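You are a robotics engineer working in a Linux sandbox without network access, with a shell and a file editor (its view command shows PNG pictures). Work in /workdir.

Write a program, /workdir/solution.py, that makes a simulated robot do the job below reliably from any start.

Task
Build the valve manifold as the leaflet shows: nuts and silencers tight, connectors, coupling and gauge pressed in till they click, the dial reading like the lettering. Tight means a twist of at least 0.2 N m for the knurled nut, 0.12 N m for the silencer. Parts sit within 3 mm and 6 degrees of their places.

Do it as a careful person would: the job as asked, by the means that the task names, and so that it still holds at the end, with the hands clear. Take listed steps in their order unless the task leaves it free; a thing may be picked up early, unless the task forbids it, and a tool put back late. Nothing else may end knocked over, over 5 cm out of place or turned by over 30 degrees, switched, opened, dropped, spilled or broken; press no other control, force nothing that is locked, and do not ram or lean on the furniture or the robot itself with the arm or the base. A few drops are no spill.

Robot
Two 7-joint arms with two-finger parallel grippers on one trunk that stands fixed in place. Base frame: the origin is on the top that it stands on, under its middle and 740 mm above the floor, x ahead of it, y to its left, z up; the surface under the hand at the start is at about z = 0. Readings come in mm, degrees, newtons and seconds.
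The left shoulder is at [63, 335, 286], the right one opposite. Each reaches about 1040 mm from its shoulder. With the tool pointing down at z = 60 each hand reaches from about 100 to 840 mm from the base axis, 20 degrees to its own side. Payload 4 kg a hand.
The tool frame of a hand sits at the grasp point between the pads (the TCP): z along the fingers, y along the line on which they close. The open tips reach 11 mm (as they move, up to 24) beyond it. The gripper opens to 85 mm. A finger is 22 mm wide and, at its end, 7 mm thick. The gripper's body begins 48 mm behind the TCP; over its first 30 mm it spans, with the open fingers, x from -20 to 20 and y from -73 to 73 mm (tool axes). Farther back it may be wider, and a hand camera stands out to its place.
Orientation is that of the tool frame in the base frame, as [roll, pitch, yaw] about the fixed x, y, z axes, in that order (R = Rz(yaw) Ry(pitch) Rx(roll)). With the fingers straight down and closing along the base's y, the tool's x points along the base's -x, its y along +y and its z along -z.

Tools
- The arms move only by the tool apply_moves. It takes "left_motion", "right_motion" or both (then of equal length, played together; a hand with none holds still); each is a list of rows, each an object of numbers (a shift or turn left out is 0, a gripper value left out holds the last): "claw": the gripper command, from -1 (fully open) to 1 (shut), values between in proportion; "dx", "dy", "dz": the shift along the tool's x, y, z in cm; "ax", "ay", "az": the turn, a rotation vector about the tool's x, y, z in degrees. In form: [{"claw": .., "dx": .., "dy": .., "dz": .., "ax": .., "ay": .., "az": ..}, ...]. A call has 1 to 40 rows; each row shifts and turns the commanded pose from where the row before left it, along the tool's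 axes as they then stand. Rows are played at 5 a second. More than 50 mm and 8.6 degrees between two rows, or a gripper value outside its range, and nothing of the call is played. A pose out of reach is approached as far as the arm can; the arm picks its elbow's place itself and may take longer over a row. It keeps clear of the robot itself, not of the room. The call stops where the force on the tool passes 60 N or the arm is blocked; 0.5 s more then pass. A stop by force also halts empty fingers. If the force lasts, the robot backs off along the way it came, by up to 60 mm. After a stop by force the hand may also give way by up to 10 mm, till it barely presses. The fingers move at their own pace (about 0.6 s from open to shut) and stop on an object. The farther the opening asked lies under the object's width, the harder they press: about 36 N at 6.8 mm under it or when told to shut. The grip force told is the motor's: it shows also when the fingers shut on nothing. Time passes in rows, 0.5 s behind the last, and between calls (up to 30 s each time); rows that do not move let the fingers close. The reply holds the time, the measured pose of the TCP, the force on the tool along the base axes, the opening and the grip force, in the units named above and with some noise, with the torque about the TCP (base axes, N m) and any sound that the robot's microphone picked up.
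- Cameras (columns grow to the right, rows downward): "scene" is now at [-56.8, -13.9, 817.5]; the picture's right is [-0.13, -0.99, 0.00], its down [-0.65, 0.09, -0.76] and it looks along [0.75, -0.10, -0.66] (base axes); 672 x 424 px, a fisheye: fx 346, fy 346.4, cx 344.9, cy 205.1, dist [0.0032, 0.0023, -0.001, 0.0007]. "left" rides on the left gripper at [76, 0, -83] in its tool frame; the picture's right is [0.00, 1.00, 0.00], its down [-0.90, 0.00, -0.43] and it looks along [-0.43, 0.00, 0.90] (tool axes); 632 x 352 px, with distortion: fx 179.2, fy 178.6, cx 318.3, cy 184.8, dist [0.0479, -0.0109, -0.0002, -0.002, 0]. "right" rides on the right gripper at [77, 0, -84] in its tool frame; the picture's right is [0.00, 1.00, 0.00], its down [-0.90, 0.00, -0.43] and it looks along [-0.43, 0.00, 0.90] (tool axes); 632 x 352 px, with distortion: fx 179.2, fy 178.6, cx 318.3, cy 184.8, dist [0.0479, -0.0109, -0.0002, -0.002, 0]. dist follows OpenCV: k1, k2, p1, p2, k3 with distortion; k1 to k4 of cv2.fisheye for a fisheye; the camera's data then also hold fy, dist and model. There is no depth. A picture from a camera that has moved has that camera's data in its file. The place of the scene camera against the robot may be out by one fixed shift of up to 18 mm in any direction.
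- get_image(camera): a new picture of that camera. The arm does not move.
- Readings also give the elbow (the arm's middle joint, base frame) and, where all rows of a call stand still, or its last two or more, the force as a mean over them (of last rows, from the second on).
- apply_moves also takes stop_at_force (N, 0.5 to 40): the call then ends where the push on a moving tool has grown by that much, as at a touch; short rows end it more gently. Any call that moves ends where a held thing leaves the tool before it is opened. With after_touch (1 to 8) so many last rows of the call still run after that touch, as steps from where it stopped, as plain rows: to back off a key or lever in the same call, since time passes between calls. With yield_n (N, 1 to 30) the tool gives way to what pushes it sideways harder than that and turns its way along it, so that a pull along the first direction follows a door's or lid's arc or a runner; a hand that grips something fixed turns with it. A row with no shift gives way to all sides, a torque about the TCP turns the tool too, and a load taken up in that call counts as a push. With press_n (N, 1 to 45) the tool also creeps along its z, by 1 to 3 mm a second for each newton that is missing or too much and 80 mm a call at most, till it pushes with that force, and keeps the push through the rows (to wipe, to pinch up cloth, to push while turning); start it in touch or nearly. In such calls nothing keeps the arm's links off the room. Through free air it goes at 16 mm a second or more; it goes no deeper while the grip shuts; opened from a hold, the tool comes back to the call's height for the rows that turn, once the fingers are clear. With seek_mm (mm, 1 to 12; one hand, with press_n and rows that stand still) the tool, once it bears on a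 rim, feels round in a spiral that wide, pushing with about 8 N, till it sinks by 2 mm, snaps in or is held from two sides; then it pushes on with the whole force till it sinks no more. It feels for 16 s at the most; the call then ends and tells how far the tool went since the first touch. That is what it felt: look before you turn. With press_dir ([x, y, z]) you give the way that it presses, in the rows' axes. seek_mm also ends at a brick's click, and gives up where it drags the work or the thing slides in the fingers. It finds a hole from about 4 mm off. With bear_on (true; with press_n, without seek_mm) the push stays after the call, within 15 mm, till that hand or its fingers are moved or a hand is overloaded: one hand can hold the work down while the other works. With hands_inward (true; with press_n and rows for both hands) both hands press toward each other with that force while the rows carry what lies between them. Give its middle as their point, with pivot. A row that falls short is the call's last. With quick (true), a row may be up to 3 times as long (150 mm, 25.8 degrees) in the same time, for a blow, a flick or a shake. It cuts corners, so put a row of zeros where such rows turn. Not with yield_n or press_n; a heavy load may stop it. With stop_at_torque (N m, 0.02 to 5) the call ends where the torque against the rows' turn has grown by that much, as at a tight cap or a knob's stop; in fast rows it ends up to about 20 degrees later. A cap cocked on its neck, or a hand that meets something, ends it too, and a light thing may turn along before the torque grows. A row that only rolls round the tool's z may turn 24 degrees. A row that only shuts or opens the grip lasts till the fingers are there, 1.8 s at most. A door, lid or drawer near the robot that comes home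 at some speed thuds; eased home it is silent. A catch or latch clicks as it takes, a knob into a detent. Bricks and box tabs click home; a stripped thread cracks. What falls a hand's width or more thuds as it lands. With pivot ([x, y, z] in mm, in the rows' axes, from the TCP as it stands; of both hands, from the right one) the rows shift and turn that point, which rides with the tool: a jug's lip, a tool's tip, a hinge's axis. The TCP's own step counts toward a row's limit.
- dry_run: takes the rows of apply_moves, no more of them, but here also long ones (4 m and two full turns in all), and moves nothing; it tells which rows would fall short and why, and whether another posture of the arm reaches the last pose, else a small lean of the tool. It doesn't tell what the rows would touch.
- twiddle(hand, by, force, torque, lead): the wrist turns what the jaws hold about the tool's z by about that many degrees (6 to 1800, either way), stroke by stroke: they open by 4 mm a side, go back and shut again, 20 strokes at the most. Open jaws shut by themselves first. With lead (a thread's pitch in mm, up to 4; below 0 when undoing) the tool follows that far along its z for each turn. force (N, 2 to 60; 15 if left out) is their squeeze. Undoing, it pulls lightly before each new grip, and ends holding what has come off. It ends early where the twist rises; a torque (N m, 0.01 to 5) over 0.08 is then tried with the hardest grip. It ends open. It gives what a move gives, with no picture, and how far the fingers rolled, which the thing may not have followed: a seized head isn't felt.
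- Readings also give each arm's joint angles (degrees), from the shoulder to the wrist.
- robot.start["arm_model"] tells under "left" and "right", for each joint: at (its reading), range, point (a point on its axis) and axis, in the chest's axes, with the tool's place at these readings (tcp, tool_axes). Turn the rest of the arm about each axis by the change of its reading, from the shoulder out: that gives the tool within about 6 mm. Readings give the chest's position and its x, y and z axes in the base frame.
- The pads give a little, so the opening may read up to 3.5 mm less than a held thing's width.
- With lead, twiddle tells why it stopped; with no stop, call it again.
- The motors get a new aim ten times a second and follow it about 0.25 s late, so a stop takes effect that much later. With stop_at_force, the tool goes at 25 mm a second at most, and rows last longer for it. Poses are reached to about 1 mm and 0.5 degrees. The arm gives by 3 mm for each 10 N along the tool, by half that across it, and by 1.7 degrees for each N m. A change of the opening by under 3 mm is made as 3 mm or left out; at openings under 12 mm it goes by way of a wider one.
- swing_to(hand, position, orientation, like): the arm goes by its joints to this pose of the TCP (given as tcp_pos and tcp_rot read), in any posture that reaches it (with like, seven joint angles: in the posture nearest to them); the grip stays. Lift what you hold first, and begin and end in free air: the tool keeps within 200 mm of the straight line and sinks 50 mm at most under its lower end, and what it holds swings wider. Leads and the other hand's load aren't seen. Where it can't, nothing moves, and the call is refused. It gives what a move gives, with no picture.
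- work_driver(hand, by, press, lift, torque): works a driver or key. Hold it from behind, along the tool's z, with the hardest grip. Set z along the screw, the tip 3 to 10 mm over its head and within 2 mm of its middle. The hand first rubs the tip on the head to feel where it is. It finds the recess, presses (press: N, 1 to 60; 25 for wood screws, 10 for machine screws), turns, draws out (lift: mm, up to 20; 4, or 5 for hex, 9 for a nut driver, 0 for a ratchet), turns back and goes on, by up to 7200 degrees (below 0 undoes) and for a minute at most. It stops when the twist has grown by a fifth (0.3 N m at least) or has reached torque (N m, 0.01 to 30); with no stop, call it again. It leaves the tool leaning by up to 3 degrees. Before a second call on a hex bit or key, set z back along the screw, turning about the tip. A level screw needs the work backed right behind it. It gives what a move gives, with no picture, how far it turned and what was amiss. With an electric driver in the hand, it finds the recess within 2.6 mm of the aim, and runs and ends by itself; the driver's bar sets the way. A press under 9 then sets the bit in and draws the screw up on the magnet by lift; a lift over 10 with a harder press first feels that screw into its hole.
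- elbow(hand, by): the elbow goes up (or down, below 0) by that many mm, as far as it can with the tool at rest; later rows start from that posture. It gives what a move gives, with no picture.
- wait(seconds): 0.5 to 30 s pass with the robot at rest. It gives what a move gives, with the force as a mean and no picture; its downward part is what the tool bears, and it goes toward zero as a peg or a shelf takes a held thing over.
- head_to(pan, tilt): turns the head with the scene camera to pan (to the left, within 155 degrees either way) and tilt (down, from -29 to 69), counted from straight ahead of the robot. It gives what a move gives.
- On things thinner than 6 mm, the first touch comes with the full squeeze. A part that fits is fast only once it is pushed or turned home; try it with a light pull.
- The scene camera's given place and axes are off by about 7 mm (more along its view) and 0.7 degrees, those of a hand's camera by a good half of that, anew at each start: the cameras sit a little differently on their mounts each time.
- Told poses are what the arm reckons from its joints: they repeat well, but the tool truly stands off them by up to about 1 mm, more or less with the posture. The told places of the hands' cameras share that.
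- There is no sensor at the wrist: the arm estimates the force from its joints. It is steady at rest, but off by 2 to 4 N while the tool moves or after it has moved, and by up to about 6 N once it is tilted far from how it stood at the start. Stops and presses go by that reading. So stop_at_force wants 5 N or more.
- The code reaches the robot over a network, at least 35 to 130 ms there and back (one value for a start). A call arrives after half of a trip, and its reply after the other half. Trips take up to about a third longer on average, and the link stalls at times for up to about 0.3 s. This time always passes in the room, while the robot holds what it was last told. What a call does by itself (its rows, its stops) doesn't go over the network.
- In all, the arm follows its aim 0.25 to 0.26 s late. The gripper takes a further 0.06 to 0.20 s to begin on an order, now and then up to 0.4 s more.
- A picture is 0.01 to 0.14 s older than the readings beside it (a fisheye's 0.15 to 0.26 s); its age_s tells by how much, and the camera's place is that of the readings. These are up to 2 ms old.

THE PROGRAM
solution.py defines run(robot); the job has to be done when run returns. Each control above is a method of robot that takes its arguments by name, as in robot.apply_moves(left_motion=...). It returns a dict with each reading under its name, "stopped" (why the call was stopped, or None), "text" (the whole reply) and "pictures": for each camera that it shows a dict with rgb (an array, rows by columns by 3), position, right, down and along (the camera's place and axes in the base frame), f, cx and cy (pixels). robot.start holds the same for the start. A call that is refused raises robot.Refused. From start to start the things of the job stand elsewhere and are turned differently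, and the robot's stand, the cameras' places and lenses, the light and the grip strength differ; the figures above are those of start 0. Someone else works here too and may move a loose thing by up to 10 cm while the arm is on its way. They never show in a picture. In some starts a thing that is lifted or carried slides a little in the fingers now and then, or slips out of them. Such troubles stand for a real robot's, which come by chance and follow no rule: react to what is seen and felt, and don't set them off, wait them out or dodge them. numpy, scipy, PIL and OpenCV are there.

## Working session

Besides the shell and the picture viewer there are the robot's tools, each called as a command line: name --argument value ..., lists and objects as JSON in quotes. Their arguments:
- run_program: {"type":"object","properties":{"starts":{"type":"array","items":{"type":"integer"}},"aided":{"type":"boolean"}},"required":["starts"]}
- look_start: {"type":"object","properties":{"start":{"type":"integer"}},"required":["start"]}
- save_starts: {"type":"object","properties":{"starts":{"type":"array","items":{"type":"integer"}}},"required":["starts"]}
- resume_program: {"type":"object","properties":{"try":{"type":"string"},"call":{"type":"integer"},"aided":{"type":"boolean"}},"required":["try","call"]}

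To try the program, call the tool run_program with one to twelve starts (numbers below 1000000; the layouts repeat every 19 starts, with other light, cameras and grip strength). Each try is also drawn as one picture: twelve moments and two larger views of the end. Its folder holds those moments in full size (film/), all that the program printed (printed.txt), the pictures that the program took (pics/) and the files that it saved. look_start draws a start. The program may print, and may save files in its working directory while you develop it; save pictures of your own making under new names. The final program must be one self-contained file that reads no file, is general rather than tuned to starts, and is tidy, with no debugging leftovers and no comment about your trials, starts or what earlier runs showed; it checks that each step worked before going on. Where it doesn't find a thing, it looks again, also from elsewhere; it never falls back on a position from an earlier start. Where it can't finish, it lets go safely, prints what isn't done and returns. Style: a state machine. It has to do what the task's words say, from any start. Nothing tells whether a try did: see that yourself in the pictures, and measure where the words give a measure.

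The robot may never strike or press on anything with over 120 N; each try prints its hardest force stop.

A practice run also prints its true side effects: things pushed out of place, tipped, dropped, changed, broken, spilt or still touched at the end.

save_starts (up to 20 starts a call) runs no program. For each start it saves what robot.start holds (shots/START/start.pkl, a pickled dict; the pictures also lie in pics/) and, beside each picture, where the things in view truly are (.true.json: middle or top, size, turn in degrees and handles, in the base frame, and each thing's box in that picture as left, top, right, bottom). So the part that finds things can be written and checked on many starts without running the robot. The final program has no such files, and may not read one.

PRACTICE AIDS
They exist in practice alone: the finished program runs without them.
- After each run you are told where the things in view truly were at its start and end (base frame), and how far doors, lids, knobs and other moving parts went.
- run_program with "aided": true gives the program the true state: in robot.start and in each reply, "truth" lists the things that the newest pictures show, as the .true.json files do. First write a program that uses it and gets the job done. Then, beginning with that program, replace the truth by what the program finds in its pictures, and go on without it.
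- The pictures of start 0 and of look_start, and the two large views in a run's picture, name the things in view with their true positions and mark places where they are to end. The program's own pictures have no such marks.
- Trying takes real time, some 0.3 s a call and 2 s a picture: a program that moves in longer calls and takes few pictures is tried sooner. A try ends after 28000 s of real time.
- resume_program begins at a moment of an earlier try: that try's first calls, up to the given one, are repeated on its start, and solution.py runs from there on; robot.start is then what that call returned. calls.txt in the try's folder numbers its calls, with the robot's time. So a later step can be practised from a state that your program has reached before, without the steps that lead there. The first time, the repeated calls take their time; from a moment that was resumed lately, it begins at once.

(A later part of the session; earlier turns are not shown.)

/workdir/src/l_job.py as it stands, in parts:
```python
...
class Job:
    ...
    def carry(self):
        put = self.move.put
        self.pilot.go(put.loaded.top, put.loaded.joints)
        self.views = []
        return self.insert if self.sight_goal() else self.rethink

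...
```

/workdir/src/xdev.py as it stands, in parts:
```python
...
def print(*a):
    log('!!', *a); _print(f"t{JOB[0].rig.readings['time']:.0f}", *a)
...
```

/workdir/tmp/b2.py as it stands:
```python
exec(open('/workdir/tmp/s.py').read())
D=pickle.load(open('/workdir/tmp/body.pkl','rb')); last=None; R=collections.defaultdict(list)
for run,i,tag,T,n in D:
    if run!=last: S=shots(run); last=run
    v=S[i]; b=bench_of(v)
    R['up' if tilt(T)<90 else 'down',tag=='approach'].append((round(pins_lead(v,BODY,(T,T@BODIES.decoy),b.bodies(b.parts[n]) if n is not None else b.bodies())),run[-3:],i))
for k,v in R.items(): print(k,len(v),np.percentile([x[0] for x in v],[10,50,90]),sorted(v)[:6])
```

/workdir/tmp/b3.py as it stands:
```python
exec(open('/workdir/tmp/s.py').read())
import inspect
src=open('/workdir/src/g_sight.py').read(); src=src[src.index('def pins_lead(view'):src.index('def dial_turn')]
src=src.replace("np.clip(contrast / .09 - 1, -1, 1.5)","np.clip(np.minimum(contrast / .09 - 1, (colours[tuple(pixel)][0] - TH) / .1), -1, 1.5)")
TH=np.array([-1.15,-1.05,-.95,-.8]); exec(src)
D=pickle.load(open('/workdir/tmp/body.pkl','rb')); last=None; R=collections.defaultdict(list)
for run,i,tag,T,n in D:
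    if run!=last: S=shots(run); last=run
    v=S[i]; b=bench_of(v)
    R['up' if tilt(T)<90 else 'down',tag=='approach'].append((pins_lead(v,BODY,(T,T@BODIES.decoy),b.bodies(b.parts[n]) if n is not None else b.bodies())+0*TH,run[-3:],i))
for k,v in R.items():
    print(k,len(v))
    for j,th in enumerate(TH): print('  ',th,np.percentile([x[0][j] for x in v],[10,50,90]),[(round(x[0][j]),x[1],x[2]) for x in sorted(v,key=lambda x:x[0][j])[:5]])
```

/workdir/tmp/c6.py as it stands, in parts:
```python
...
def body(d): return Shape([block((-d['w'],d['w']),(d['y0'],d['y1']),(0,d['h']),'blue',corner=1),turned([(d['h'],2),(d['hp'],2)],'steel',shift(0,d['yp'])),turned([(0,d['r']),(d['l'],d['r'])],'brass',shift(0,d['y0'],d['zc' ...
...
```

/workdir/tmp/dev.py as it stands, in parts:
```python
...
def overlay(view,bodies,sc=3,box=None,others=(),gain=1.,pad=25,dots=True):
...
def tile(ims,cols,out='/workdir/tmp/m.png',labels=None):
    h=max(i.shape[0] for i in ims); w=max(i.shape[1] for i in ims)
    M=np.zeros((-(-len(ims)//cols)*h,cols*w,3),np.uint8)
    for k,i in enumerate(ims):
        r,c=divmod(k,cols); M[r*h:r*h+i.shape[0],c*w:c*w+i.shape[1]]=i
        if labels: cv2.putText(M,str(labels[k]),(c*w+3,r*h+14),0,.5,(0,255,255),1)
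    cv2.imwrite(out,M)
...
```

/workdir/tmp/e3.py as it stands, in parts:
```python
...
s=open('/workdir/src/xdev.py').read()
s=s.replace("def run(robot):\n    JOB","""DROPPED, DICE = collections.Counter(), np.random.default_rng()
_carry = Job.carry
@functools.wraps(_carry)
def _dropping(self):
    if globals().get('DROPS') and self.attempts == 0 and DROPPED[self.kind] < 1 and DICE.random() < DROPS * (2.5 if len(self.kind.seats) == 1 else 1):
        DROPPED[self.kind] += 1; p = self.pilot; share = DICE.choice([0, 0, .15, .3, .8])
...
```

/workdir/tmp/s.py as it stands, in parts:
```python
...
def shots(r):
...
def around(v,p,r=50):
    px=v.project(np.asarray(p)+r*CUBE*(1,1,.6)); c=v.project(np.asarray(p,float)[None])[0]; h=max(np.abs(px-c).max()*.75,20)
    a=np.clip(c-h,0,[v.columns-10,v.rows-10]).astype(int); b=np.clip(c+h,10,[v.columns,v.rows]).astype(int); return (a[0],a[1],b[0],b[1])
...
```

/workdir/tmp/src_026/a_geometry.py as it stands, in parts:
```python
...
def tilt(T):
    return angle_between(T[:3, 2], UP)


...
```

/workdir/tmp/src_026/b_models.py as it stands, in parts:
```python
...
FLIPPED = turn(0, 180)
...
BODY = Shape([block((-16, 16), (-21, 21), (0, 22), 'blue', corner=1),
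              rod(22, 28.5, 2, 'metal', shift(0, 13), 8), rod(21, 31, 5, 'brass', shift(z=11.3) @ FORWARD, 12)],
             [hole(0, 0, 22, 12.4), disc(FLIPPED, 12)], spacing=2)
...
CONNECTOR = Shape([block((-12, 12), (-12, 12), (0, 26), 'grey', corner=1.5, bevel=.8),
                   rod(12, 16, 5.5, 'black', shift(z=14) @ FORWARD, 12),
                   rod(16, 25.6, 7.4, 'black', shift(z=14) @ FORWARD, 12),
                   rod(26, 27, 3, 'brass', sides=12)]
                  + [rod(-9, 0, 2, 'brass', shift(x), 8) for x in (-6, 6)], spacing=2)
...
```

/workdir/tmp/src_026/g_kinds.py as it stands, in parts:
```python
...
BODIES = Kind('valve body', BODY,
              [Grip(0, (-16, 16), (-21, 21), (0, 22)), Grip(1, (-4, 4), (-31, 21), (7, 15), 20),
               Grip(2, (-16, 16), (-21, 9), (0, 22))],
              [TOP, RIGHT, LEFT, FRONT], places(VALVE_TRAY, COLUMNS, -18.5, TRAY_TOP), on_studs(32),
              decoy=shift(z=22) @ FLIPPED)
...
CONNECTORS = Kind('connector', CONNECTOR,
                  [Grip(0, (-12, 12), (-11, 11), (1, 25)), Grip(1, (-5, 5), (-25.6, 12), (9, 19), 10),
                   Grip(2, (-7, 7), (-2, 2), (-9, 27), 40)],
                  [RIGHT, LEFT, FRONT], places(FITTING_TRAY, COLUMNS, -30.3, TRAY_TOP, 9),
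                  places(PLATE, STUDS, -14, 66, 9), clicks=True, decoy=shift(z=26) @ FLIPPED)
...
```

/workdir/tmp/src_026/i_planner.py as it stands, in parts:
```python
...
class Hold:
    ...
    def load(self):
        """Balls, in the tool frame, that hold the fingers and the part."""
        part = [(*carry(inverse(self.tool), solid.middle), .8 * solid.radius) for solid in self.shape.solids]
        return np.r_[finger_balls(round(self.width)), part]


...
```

```bash
cd /workdir; python tmp/b3.py; python tmp/b2.py
```

```text
('up', True) 66
   -1.15 [ 6.8  16.63 27.8 ] [(-31, '101', 85), (-23, '101', 84), (0, 't96', 102), (2, 't87', 66), (2, 't87', 67)]
   -1.05 [ 2.7  13.58 24.38] [(-31, '101', 85), (-23, '101', 84), (-6, 't87', 66), (-4, 't96', 102), (-3, 't87', 67)]
   -0.95 [-2.28  9.61 21.99] [(-31, '101', 85), (-23, '101', 84), (-14, 't87', 66), (-7, 't87', 67), (-6, 't96', 102)]
   -0.8 [-9.2   3.14 12.72] [(-31, '101', 85), (-23, '101', 84), (-23, 't87', 66), (-14, 't87', 67), (-13, 't90', 59)]
('down', True) 30
   -1.15 [17.24 24.42 32.91] [(13, 't97', 123), (16, 't97', 180), (16, 't97', 148), (17, '101', 194), (20, '101', 94)]
   -1.05 [19.38 25.33 32.91] [(16, 't97', 180), (16, 't97', 148), (17, '101', 194), (20, '101', 94), (21, '101', 195)]
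   -0.95 [19.38 26.67 32.91] [(16, 't97', 180), (16, 't97', 148), (17, '101', 194), (20, '101', 94), (21, '101', 195)]
   -0.8 [19.38 26.67 33.51] [(16, 't97', 180), (16, 't97', 148), (17, '101', 194), (20, '101', 94), (21, '101', 195)]
('down', False) 56
   -1.15 [20.16 46.98 60.33] [(-2, '101', 138), (11, '101', 137), (17, '101', 114), (18, '101', 112), (19, '101', 97)]
   -1.05 [26.96 48.78 60.35] [(7, '101', 138), (18, '101', 137), (22, '101', 114), (25, '101', 112), (25, '101', 128)]
   -0.95 [33.92 51.6  60.35] [(15, '101', 138), (24, '101', 137), (28, '101', 114), (30, '101', 128), (33, '101', 113)]
   -0.8 [44.76 54.53 60.4 ] [(29, '101', 138), (35, '101', 137), (37, '101', 128), (40, '101', 114), (42, '101', 113)]
('up', False) 57
   -1.15 [16.26 48.83 94.09] [(9, '101', 91), (11, 't92', 58), (12, 't92', 57), (14, 't92', 52), (14, '101', 92)]
   -1.05 [14.1  41.58 92.62] [(7, '101', 91), (10, 't92', 58), (10, 't92', 52), (11, '101', 92), (11, 't92', 57)]
   -0.95 [ 8.59 37.21 90.52] [(3, '101', 91), (7, 't92', 52), (7, '101', 92), (7, 't92', 58), (8, 't92', 57)]
   -0.8 [ 2.86 29.58 81.37] [(-3, '101', 91), (0, 't92', 58), (0, '101', 92), (1, 't92', 57), (2, 't92', 51)]
('up', True) 66 [31.  47.5 61.5] [(6, '101', 84), (6, '101', 85), (24, 't97', 117), (28, 't92', 60), (29, 't90', 64), (30, 't99', 78)]
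('down', True) 30 [-36.1 -22.5  -6.7] [(-41, '101', 108), (-38, 't97', 149), (-37, 't97', 122), (-36, '101', 95), (-35, 't97', 123), (-34, 't97', 104)]
('down', False) 56 [-62.5 -43.5 -31. ] [(-68, '101', 133), (-68, '101', 134), (-67, 't97', 144), (-66, '101', 124), (-64, 't97', 138), (-63, 't97', 137)]
('up', False) 57 [53.8 79.  97. ] [(48, '101', 202), (49, 't87', 63), (49, 't87', 64), (52, 't87', 59), (52, 't97', 119), (52, 't99', 92)]
```

```bash
cd /workdir; cat tmp/dev.py | head -40; python - <<'E'
exec(open('/workdir/tmp/s.py').read())
print(BODIES.decoy.round(2)); print(CONNECTORS.decoy.round(2)); print(FLIPPED.round(2)); print([ (round(s.radius,1),s.colour) for s in BODY.solids],[ (round(s.radius,1),s.colour) for s in CONNECTOR.solids])
E
grep -n "decoy" src/*.py tmp/src_026/*.py
```

```text
import sys,pickle,time,glob,os
import numpy as np
np.set_printoptions(precision=2,suppress=True,linewidth=170)
for f in sorted(glob.glob('/workdir/src/[a-l]_*.py')): exec(compile(open(f).read(),f,'exec'))
def rpy(a): return Rotation.from_euler('xyz',a,degrees=True).as_matrix()
def mkview(s,mounts):
    if 'png' in s['pic'] and 'rgb' not in s['pic']: s['pic']['rgb']=cv2.imdecode(s['pic']['png'],1)
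    return View(s['cam'],s['pic'],mounts,{a:pose(s[a+'_tcp_pos'],rpy(s[a+'_tcp_rot'])) for a in ARMS},{a:s[a+'_gripper_width'] for a in ARMS},
      np.concatenate([link_balls(a,np.array(s[a+'_joint angles'])) for a in ARMS]+[hand_balls(pose(s[a+'_tcp_pos'],rpy(s[a+'_tcp_rot']))) for a in ARMS if a!=s['cam']]))
def load(run,mounts=None):
    if not os.path.isdir(f'/workdir/runs/{run}'): run=os.path.basename(glob.glob(f'/workdir/runs/{run}_*')[0])
    S=pickle.load(open(f'/workdir/runs/{run}/shots.pkl','rb'))
    if mounts is None and os.path.exists(f'/workdir/runs/{run}/extra.pkl'): mounts=pickle.load(open(f'/workdir/runs/{run}/extra.pkl','rb')).get('mounts')
    mounts=mounts or {c:np.eye(4) for c in ('left','right','scene')}
    V=[mkview(s,mounts) for s in S]
    for v,s in zip(V,S): v.tag=s['tag']; v.raw=s
    return V,mounts
def overlay(view,bodies,sc=3,box=None,others=(),gain=1.,pad=25,dots=True):
    im=view.rgb[:,:,::-1]
    if gain!=1: im=(255*(im/255.)**(1/gain)).astype(np.uint8)
    pts=[]
    for i,(sh,T) in enumerate(bodies):
        idx,o=visible_edges(view,sh,T,[b for j,b in enumerate(bodies) if j!=i]+list(others)+view.hands())
        pts.append(view.project(carry(T,sh.points[idx])))
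    pts=np.concatenate(pts) if pts else np.zeros((0,2))
    if box=='auto':
        if len(pts)==0: box=(0,0,40,40)
        else:
            a=np.maximum(pts.min(0)-pad,0).astype(int); b=np.minimum(pts.max(0)+pad,[view.columns,view.rows]).astype(int); box=(a[0],a[1],b[0],b[1])
    x0,y0,x1,y1=box or (0,0,view.columns,view.rows)
    if sc>20: sc=sc/max(x1-x0,y1-y0)
    im=cv2.resize(np.ascontiguousarray(im[y0:y1,x0:x1]),None,fx=sc,fy=sc,interpolation=cv2.INTER_CUBIC)
    if dots:
      for p in pts:
        c=((p-[x0,y0]+.5)*sc-.5); cv2.circle(im,(int(round(c[0])),int(round(c[1]))),1 if sc>2.5 else 0,(0,255,0),-1)
    return im
def tile(ims,cols,out='/workdir/tmp/m.png',labels=None):
    h=max(i.shape[0] for i in ims); w=max(i.shape[1] for i in ims)
    M=np.zeros((-(-len(ims)//cols)*h,cols*w,3),np.uint8)
    for k,i in enumerate(ims):
[[ 1.  0.  0.  0.]
 [ 0. -1. -0.  0.]
 [ 0.  0. -1. 22.]
 [ 0.  0.  0.  1.]]
[[ 1.  0.  0.  0.]
 [ 0. -1. -0.  0.]
 [ 0.  0. -1. 26.]
 [ 0.  0.  0.  1.]]
[[ 1.  0.  0.  0.]
 [ 0. -1. -0.  0.]
 [ 0.  0. -1.  0.]
 [ 0.  0.  0.  1.]]
[(np.float64(28.2), 'blue'), (np.float64(3.9), 'metal'), (np.float64(7.1), 'brass')] [(np.float64(20.4), 'grey'), (np.float64(5.9), 'black'), (np.float64(8.9), 'black'), (np.float64(3.1), 'brass'), (np.float64(5.0), 'brass'), (np.float64(5.0), 'brass')]
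src/g_kinds.py:43:    twins are turns that leave it the same; decoy is one that leaves it the same but for its pins.
src/g_kinds.py:46:    def __init__(self, name, shape, grips, rests, pockets, seats, twins=(HERE,), thread=None, clicks=False, decoy=None):
src/g_kinds.py:47:        self.name, self.shape, self.grips, self.rests, self.decoy = name, shape, grips, rests, decoy
src/g_kinds.py:99:              decoy=shift(z=22) @ FLIPPED)
src/g_kinds.py:111:                  places(PLATE, STUDS, -14, 66, 9), clicks=True, decoy=shift(z=26) @ FLIPPED)
src/g_sight.py:75:        if self.kind.decoy is not None and abs(first - second) < .7:
src/k_scout.py:102:        """The pose, or its decoy once the views of the part's pins speak for that on the whole."""
src/k_scout.py:103:        if part.kind.decoy is None:
src/k_scout.py:105:        poses = T, T @ part.kind.decoy
src/xdev.py:97:_after(Scout, 'right_way_up', lambda s, a, r, before: before and a[0].kind.decoy is not None and log(f'    faith{a[0].faith:.0f}' + ' FLIP' * (r is not a[1])))
tmp/src_026/g_kinds.py:43:    twins are turns that leave it the same; decoy is one that leaves it the same but for its pins.
tmp/src_026/g_kinds.py:46:    def __init__(self, name, shape, grips, rests, pockets, seats, twins=(HERE,), thread=None, clicks=False, decoy=None):
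tmp/src_026/g_kinds.py:47:        self.name, self.shape, self.grips, self.rests, self.decoy = name, shape, grips, rests, decoy
tmp/src_026/g_kinds.py:99:              decoy=shift(z=22) @ FLIPPED)
tmp/src_026/g_kinds.py:111:                  places(PLATE, STUDS, -14, 66, 9), clicks=True, decoy=shift(z=26) @ FLIPPED)
tmp/src_026/k_scout.py:102:        """The pose, or its decoy once the views of the part's pins speak for that on the whole."""
tmp/src_026/k_scout.py:103:        if part.kind.decoy is None:
tmp/src_026/k_scout.py:105:        poses, hands = (T, T @ part.kind.decoy), view.hands()[:len(ARMS)]
tmp/src_026/xdev.py:97:_after(Scout, 'right_way_up', lambda s, a, r, before: before and a[0].kind.decoy is not None and log(f'    faith{a[0].faith:.0f}' + ' FLIP' * (r is not a[1])))
```

```bash
cd /workdir; grep -c FLIP runs/*/log.txt | grep -v ":0"; ls tmp/b*.py; cat tmp/b1.py; cat tmp/c4.py
```

```text
runs/023_start83/log.txt:1
runs/024_start86/log.txt:3
runs/025_start89/log.txt:1
runs/026_start100/log.txt:3
tmp/b1.py
tmp/b2.py
tmp/b3.py
tmp/b4.py
exec(open('/workdir/tmp/s.py').read())
D=[]
for run in ['027_start97','027_start101','027_start96','027_start99','026_start93','025_start90','024_start87','023_start77','025_start92','026_start100']:
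    S=shots(run); aided=run.startswith('027'); c=collections.Counter()
    for i in range(len(S)):
        d=S[i].raw if False else None
    raw=pickle.load(open(rundir(run)+'/shots.pkl','rb'))
    for i,d in enumerate(raw):
        if d['kind']!=2 or d['tag'] not in('approach','carry','insert'): continue
        v=S[i]; b=bench_of(v); tool=v.tools[v.camera]
        if d['hold']: T=tool@inverse(d['hold'][0]); part=None
        else:
            part=min((p for p in b.parts if p.kind is BODIES and not p.is_home),key=lambda p:np.linalg.norm((b.pose(p)-tool)[:2,3]),default=None)
            if not part: continue
            T=b.pose(part)
        ok=True
        if aided:
            t=min(((np.linalg.norm(np.array(t['centre'])-carry(T,BODY.middle)),t['tilt']) for t in d.get('truth',[]) if 'centre' in t and 'body' in str(t.get('name',t.get('what',t)))),default=None)
            if not t or t[0]>12: continue
            if abs(t[1]-tilt(T))<25 and abs(t[1]-90)>30: ok=True
            elif abs(t[1]-(180-tilt(T)))<25 and abs(t[1]-90)>30: ok=False
            else: continue
        c[ok,d['tag']]+=1
        if c[ok,d['tag']]>14: continue
        fit,=refine([Fit(BODY,T,anyhow(1.5,2))],[v],b.bodies(part) if part else b.bodies(),(4,3,2,2,1.5))
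        T=fit.pose if ok else fit.pose@BODIES.decoy
        if not ok: T=T
        D.append((run,i,d['tag'],T,b.parts.index(part) if part else None))
pickle.dump(D,open('/workdir/tmp/body.pkl','wb')); print(len(D))
exec(open('/workdir/tmp/s.py').read())
D=pickle.load(open('/workdir/tmp/conn.pkl','rb')); half=int(sys.argv[1]); c=0
last=None; t=time.time()
for name,n,T,app,ex in D[half::2]:
    if name!=last: S=shots(name); last=name
    for ids in (app[:1],app,ex):
        if not ids: continue
        V=share([S[i] for i in ids]); b=bench_of(S[app[1]]); part=b.parts[n]
        sp=Spot(CONNECTORS,carry(T,CONNECTOR.middle),V,b.bodies(part))
        if not sp.views: continue
        best=sp.identify(); c+=1
        if gap(best.pose,T)[1]>7: print(name,ids,f'err{gap(best.pose,T)[1]:.0f} c{best.colour:.1f} m{best.match:.2f} tilt{tilt(best.pose):.0f}',flush=True)
print(c,time.time()-t)
```

```bash
cd /workdir; for r in 023_start83 024_start86 025_start89 026_start100; do echo == $r; grep -n -B3 -A4 FLIP runs/$r/log.txt | cut -c1-170 | head -40; done; cat tmp/b4.py
```

```text
== 023_start83
625-    refit tings m0.89 d[ 0.3 -0.4 -0.1]
626-    identify connector c2.6 m0.57 M2.66 p[ 444.4 -254.    27.5] yaw147.9 tilt173.3
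627-    add connector p[ 444.4 -254.    27.5] yaw147.9 tilt173.3 loose
628:    faith5 FLIP
629-    faith23
630-[1504s c724] choose connector left
631-  PLAN left c12 w24 seat | lean0^ sl0 op14 arc(0, 168) at[ 244. -190.   23.] | lean0v sl0 op14 arc(0, 168) at[172. -42.  66.] cpu1
632-[1504s c724] approach connector left
== 024_start86
670-    refit tings m0.95 d[0.2 0.2 0.1]
671-    identify connector c2.3 m0.73 M2.34 p[77.6 30.9 12. ] yaw-164.8 tilt90.0
672-    add connector p[77.6 30.9 12. ] yaw-164.8 tilt90.0 loose
673:    faith12 FLIP
674-    faith5
675-[1655s c762] choose connector left
676-  PLAN left c12 w24 seat | lean0v sl0 op14 arc(0, 168) at[251. 117.  22.] | lean0v sl0 op14 arc(0, 168) at[347. 212.  66.] cpu1
677-[1655s c762] approach connector left
--
816-    adjust [ 3.2 -0.7 -0.2 -0.2 -0.4 -0.1]
817-    look #136 right
818-    part c1.4 m0.68 [-0.  -0.6 -1.2  1.1 -0.   0. ]
819:    faith12 FLIP
820-[1934s c890] choose connector right
821-  PLAN right c104 w0 table | lean30^ sl0 op0 arcNone at[79. 32. 12.] | lean30^ sl0 op0 arcNone at[102.  -7.  12.] cpu7
822-[1934s c890] approach connector right
823-    grip 0.0
--
827-    look #138 right
828-    part c0.3 m0.59 [-0.  -0.1  0.3  0.2 -0.  -0. ]
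829-    identify connector c1.2 m0.51 M0.81 p[65.7 60.5 12. ] yaw-143.8 tilt90.0
830:    faith35 FLIP
831-[1957s c899] choose connector right
832-  PLAN right c88 w0 table | lean30^ sl0 op0 arcNone at[81. 40. 12.] | lean30^ sl0 op0 arcNone at[104.   1.  12.] cpu4
833-[1957s c899] approach connector right
834-    grip 0.0
== 025_start89
693-    refit tings m0.87 d[ 0.1 -0.1  0. ]
694-    identify connector c2.2 m0.71 M2.80 p[ 214. -101.   12.] yaw87.4 tilt90.0
695-    add connector p[ 214. -101.   12.] yaw87.4 tilt90.0 loose
696:    faith21 FLIP
697-    faith94
698-[1749s c801] choose connector right
699-[1749s c801] examine connector right
700-    look #121 right
== 026_start100
826-    identify connector c1.6 m0.57 M1.77 p[339.5 -77.5  30.8] yaw-153.3 tilt144.0
827-    identify connector c1.6 m0.52 M1.95 p[340.5 -73.3  30.6] yaw-158.2 tilt153.3
828-    add connector p[340.5 -73.3  30.6] yaw-158.2 tilt153.3 loose
829:    faith10 FLIP
830-    faith20
831-[1848s c905] choose connector left
832-  PLAN left c27 w24 seat | lean27v sl10 op14 arc(0, 168) at[340. -62.   7.] | lean0v sl0 op14 arc(0, 168) at[248. 103.  66.] cpu0
833-[1848s c905] approach connector left
834-    look #139 left
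835-    part c0.9 m0.27 [-0.5  0.9 -0.  -0.2  0.4 -0.1]
836-    identify connector c1.7 m0.57 M2.08 p[340.1 -67.3  26. ] yaw-155.4 tilt176.4
837:    faith3 FLIP
838-[1859s c909] choose connector left
839-  PLAN left c16 w24 seat | lean4v sl4 op14 arc(0, 168) at[342. -66.   0.] | lean0v sl0 op14 arc(0, 168) at[248. 103.  66.] cpu0
840-[1859s c909] approach connector left
841-    look #140 left
842-    part c1.3 m0.44 [ 0.2  0.   0.  -0.   0.4  0.3]
843-    identify connector c1.9 m0.56 M2.36 p[337.3 -68.4  27.4] yaw-150.7 tilt168.2
844:    faith8 FLIP
845-[1864s c913] choose connector left
846-  PLAN left c27 w24 seat | lean12^ sl12 op14 arc(0, 168) at[342. -66.   2.] | lean0v sl0 op14 arc(0, 168) at[248. 103.  66.] cpu0
847-[1864s c913] approach connector left
848-    look #141 left
exec(open('/workdir/tmp/s.py').read())
D={(r[-3:],i):(r,T) for r,i,tag,T,n in pickle.load(open('/workdir/tmp/body.pkl','rb'))}; ims=[];lab=[]
for k in [('101',84),('101',85),('t96',102),('t87',66),('t87',67),('101',91),('t92',58),('101',138),('101',137),('t97',123),('101',194),('101',94)]:
    r,T=D[k]; v=shots(r)[k[1]]
    ims.append(overlay(v,[],210,around(v,carry(T,BODY.middle),30),dots=False,gain=1.3)); lab.append(f'{k} {tilt(T):.0f}')
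tile(ims,6,labels=lab)
```

```bash
cd /workdir; grep -rn "decoy=shift" --include=*.py . | cut -c1-220 | head -20; ls runs/024_start86 old | head -40; sed -n 660,700p runs/024_start86/log.txt | cut -c1-170; sed -n 812,870p runs/024_start86/log.txt | cut -c1-170
```

```text
./src/g_kinds.py:99:              decoy=shift(z=22) @ FLIPPED)
./src/g_kinds.py:111:                  places(PLATE, STUDS, -14, 66, 9), clicks=True, decoy=shift(z=26) @ FLIPPED)
./solution.py:1087:              decoy=shift(z=22) @ FLIPPED)
./solution.py:1099:                  places(PLATE, STUDS, -14, 66, 9), clicks=True, decoy=shift(z=26) @ FLIPPED)
./tmp/src_026/g_kinds.py:99:              decoy=shift(z=22) @ FLIPPED)
./tmp/src_026/g_kinds.py:111:                  places(PLATE, STUDS, -14, 66, 9), clicks=True, decoy=shift(z=26) @ FLIPPED)
./runs/025_start90/solution.py:1087:              decoy=shift(z=22) @ FLIPPED)
./runs/025_start90/solution.py:1099:                  places(PLATE, STUDS, -14, 66, 9), clicks=True, decoy=shift(z=26) @ FLIPPED)
./runs/024_start88/solution.py:1087:              decoy=shift(z=22) @ FLIPPED)
./runs/024_start88/solution.py:1099:                  places(PLATE, STUDS, -14, 66, 9), clicks=True, decoy=shift(z=26) @ FLIPPED)
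./runs/023_start83/solution.py:1087:              decoy=shift(z=22) @ FLIPPED)
./runs/023_start83/solution.py:1099:                  places(PLATE, STUDS, -14, 66, 9), clicks=True, decoy=shift(z=26) @ FLIPPED)
./runs/027_start97/solution.py:1087:              decoy=shift(z=22) @ FLIPPED)
./runs/027_start97/solution.py:1099:                  places(PLATE, STUDS, -14, 66, 9), clicks=True, decoy=shift(z=26) @ FLIPPED)
./runs/022_start80/solution.py:1087:              decoy=shift(z=22) @ FLIPPED)
./runs/022_start80/solution.py:1099:                  places(PLATE, STUDS, -14, 66, 9), clicks=True, decoy=shift(z=26) @ FLIPPED)
./runs/024_start85/solution.py:1087:              decoy=shift(z=22) @ FLIPPED)
./runs/024_start85/solution.py:1099:                  places(PLATE, STUDS, -14, 66, 9), clicks=True, decoy=shift(z=26) @ FLIPPED)
./runs/025_start89/solution.py:1087:              decoy=shift(z=22) @ FLIPPED)
./runs/025_start89/solution.py:1099:                  places(PLATE, STUDS, -14, 66, 9), clicks=True, decoy=shift(z=26) @ FLIPPED)
old:
cam.py
e1.py
e10.py
e11.py
e2.py
e3.py
e4.py
e5.py
e6.py
e7.py
e8.py
e9.py
explib.py
x16.py
xlib.py

runs/024_start86:
calls.txt
film
film.png
log.txt
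pics
printed.txt
shots.pkl
solution.py
    look #109 left
    refit tings m0.94 d[-0.6 -0.2 -0. ]
    identify connector c2.1 m0.80 M2.70 p[96.5  3.1 12. ] yaw-70.0 tilt90.0
    add connector p[96.5  3.1 12. ] yaw-70.0 tilt90.0 loose
    faith75
    faith96
[1640s c754] choose connector left
[1640s c754] examine connector left
    look #110 left
    look #111 left
    refit tings m0.95 d[0.2 0.2 0.1]
    identify connector c2.3 m0.73 M2.34 p[77.6 30.9 12. ] yaw-164.8 tilt90.0
    add connector p[77.6 30.9 12. ] yaw-164.8 tilt90.0 loose
    faith12 FLIP
    faith5
[1655s c762] choose connector left
  PLAN left c12 w24 seat | lean0v sl0 op14 arc(0, 168) at[251. 117.  22.] | lean0v sl0 op14 arc(0, 168) at[347. 212.  66.] cpu1
[1655s c762] approach connector left
    look #112 left
    refit tings m0.95 d[-0.   0.1 -0.1]
    part c1.4 m0.76 [ 0.2 -0.2 -0.   0.  -0.   0.1]
    faith92
    look #113 left
    refit tings m0.95 d[ 0.2 -0.2  0. ]
    part c1.2 m0.80 [ 0.3  0.1 -0.  -0.   0.  -0.4]
    faith193
[1668s c769] grasp connector left
    feel short-0.3 miss[-0.  0.] 
    grip 24.5
[1673s c772] lift connector left
[1677s c775] carry connector left
    look #114 left
    hold [-0.5  0.1 -0.2  0.   0.4 -0. ] 
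    faith228
    refit plate m0.83 d[ 0.3 -0.1 -0. ]
[1687s c778] insert connector left
    look #115 left
    hold [ 0.2  0.1  0.1  0.  -0.1 -0. ] 
    faith268
    refit plate m0.82 d[ 0.1  0.1 -0. ]
    c783 apply_moves {'stop_at_force': 7.0} z98.2 F[0.4, -0.8, -2.0] w23.9 stop:stopped in row 4 (left hand): the force on the tool changed by as much heard:None 
    look #133 right
    look #134 right
    look #135 right
    calibrate n4 [ 2.8 -0.6  0.1 -0.2 -0.3 -0.1]
    adjust [ 3.2 -0.7 -0.2 -0.2 -0.4 -0.1]
    look #136 right
    part c1.4 m0.68 [-0.  -0.6 -1.2  1.1 -0.   0. ]
    faith12 FLIP
[1934s c890] choose connector right
  PLAN right c104 w0 table | lean30^ sl0 op0 arcNone at[79. 32. 12.] | lean30^ sl0 op0 arcNone at[102.  -7.  12.] cpu7
[1934s c890] approach connector right
    grip 0.0
    look #137 right
    part c0.5 m0.60 [-0.   0.1  0.7 -0.3 -0.  -0. ]
    faith12
    look #138 right
    part c0.3 m0.59 [-0.  -0.1  0.3  0.2 -0.  -0. ]
    identify connector c1.2 m0.51 M0.81 p[65.7 60.5 12. ] yaw-143.8 tilt90.0
    faith35 FLIP
[1957s c899] choose connector right
  PLAN right c88 w0 table | lean30^ sl0 op0 arcNone at[81. 40. 12.] | lean30^ sl0 op0 arcNone at[104.   1.  12.] cpu4
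[1957s c899] approach connector right
    grip 0.0
    look #139 right
    look #140 right
[1966s c906] drag connector right
    c907 apply_moves {'stop_at_force': 5.0} z50.0 F[0.6, -1.2, 5.2] w0.0 stop:stopped in row 13 (right hand): the force on the tool changed by as mu heard:None 
    feel short4.0 miss[0.  0.1] 
    c908 apply_moves {'press_n': 7.0} z50.1 F[-2.0, 1.9, 7.8] w0.0 stop:None heard:None 
[1976s c910] choose connector right
[1976s c910] examine connector right
    look #141 right
    look #142 right
    refit tings m0.98 d[-0.3  0.8  0. ]
    identify connector c2.5 m0.59 M2.58 p[101.3  -2.   12. ] yaw69.9 tilt90.0
    identify connector c2.5 m0.59 M2.28 p[101.3  -2.   12. ] yaw69.9 tilt90.0
    identify connector c2.5 m0.59 M2.58 p[101.3  -2.   12. ] yaw69.9 tilt90.0
    add connector p[101.3  -2.   12. ] yaw69.9 tilt90.0 loose
    faith78
    faith115
[1986s c918] choose connector right
  PLAN right c148 w38 table | lean30v sl0 op10 arc(0, 168) at[101.  -2.  12.] | lean30v sl0 op14 arc(0, 168) at[ 270. -224.   12.] cpu4
[1986s c918] approach connector right
    look #143 right
    part c1.9 m0.91 [ 0.  -0.7 -1.4 -2.4  0.  -0. ]
    faith128
    look #144 right
    part c2.0 m0.84 [-0.   0.1 -0.2 -0.5 -0.  -0. ]
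    faith137
[2008s c926] grasp connector right
    feel short0.4 miss[ 0.2 -0.1] 
    grip 38.4
[2013s c929] lift connector right
[2018s c932] carry connector right
    look #145 right
    hold [-1.   0.9 -0.3 -0.8  0.3  0.1] 
    faith218
[2022s c935] insert connector right
    look #146 right
```

```bash
cd /workdir; grep -n -A14 "^def shades" src/*.py | cut -d- -f3- | cut -c1-170; grep -n -B6 -A8 "look #84" runs/027_start101/log.txt | cut -c1-170; cat > tmp/b5.py <<'E'
exec(open('/workdir/tmp/s.py').read())
D={(r[-3:],i):(r,T) for r,i,tag,T,n in pickle.load(open('/workdir/tmp/body.pkl','rb'))}; ims=[];lab=[]
ks=[('101',84),('101',85),('t96',102),('t87',66),('101',138),('t97',123)]
for dots in (False,True):
  for k in ks:
    r,T=D[k]; v=shots(r)[k[1]]
    if tilt(T)>90: T=T@BODIES.decoy
    ims.append(overlay(v,[(BODY,T)],250,around(v,carry(T,BODY.middle),30),dots=dots,gain=1.3)); lab.append(f'{k}')
tile(ims,6,labels=lab)
E
python tmp/b5.py
```

```text
src/f_search.py:23:def shades(view):
    """Warmth, greenness and brightness of every pixel against the table in the same picture."""
    if 'shades' not in view.cache:
        L = np.log(cv2.GaussianBlur(view.rgb.astype(np.float32), (0, 0), .6) + 6)
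        F = np.stack([L[..., 0] - L[..., 2], L[..., 1] - (L[..., 0] + L[..., 2]) / 2, L.mean(2)], -1)
        y, x = np.mgrid[:view.rows:6, :view.columns:6].reshape(2, -1)
        ground, some = view.on_level(np.c_[x, y], 0), F[y, x]
        likely = (ground[:, 0] > 0) & (np.hypot(*ground[:, :2].T) < 850) & (some[:, 1] > -.08) & (some[:, 2] > 3.8)
        some = some[likely] if likely.sum() > 100 else some
        F -= np.median(some[np.abs(some[:, 0] - np.percentile(some[:, 0], 85, method='lower')) < .1], axis=0)
        F[..., 0] = np.clip(F[..., 0], -1.25, .9)
        view.cache['shades'] = F
    return view.cache['shades']


461-    add valve body p[548.  384.4   5.3] yaw-178.7 tilt16.6 loose
462-    faith42
463-    faith57
464-[922s c470] choose valve body left
465-  PLAN left c29 w52 seat | lean0v sl0 op14 arc(0, 168) at[643. 507.  22.] | lean0^ sl0 op14 arc(0, 168) at[460. 244.  32.] cpu5
466-[922s c470] approach valve body left
467:    look #84 left
468-    refit parts m0.92 d[0.2 0.4 0.2]
469-    part c1.0 m0.67 [ 1.1 -0.4 -0.   0.   0.   0.5]
470-    faith19
471-    look #85 left
472-    refit parts m0.91 d[-0.   0.2  0. ]
473-    part c0.9 m0.64 [ 0.1 -0.1 -0.   0.   0.   0.8]
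474-    faith24
475-[935s c477] grasp valve body left
```

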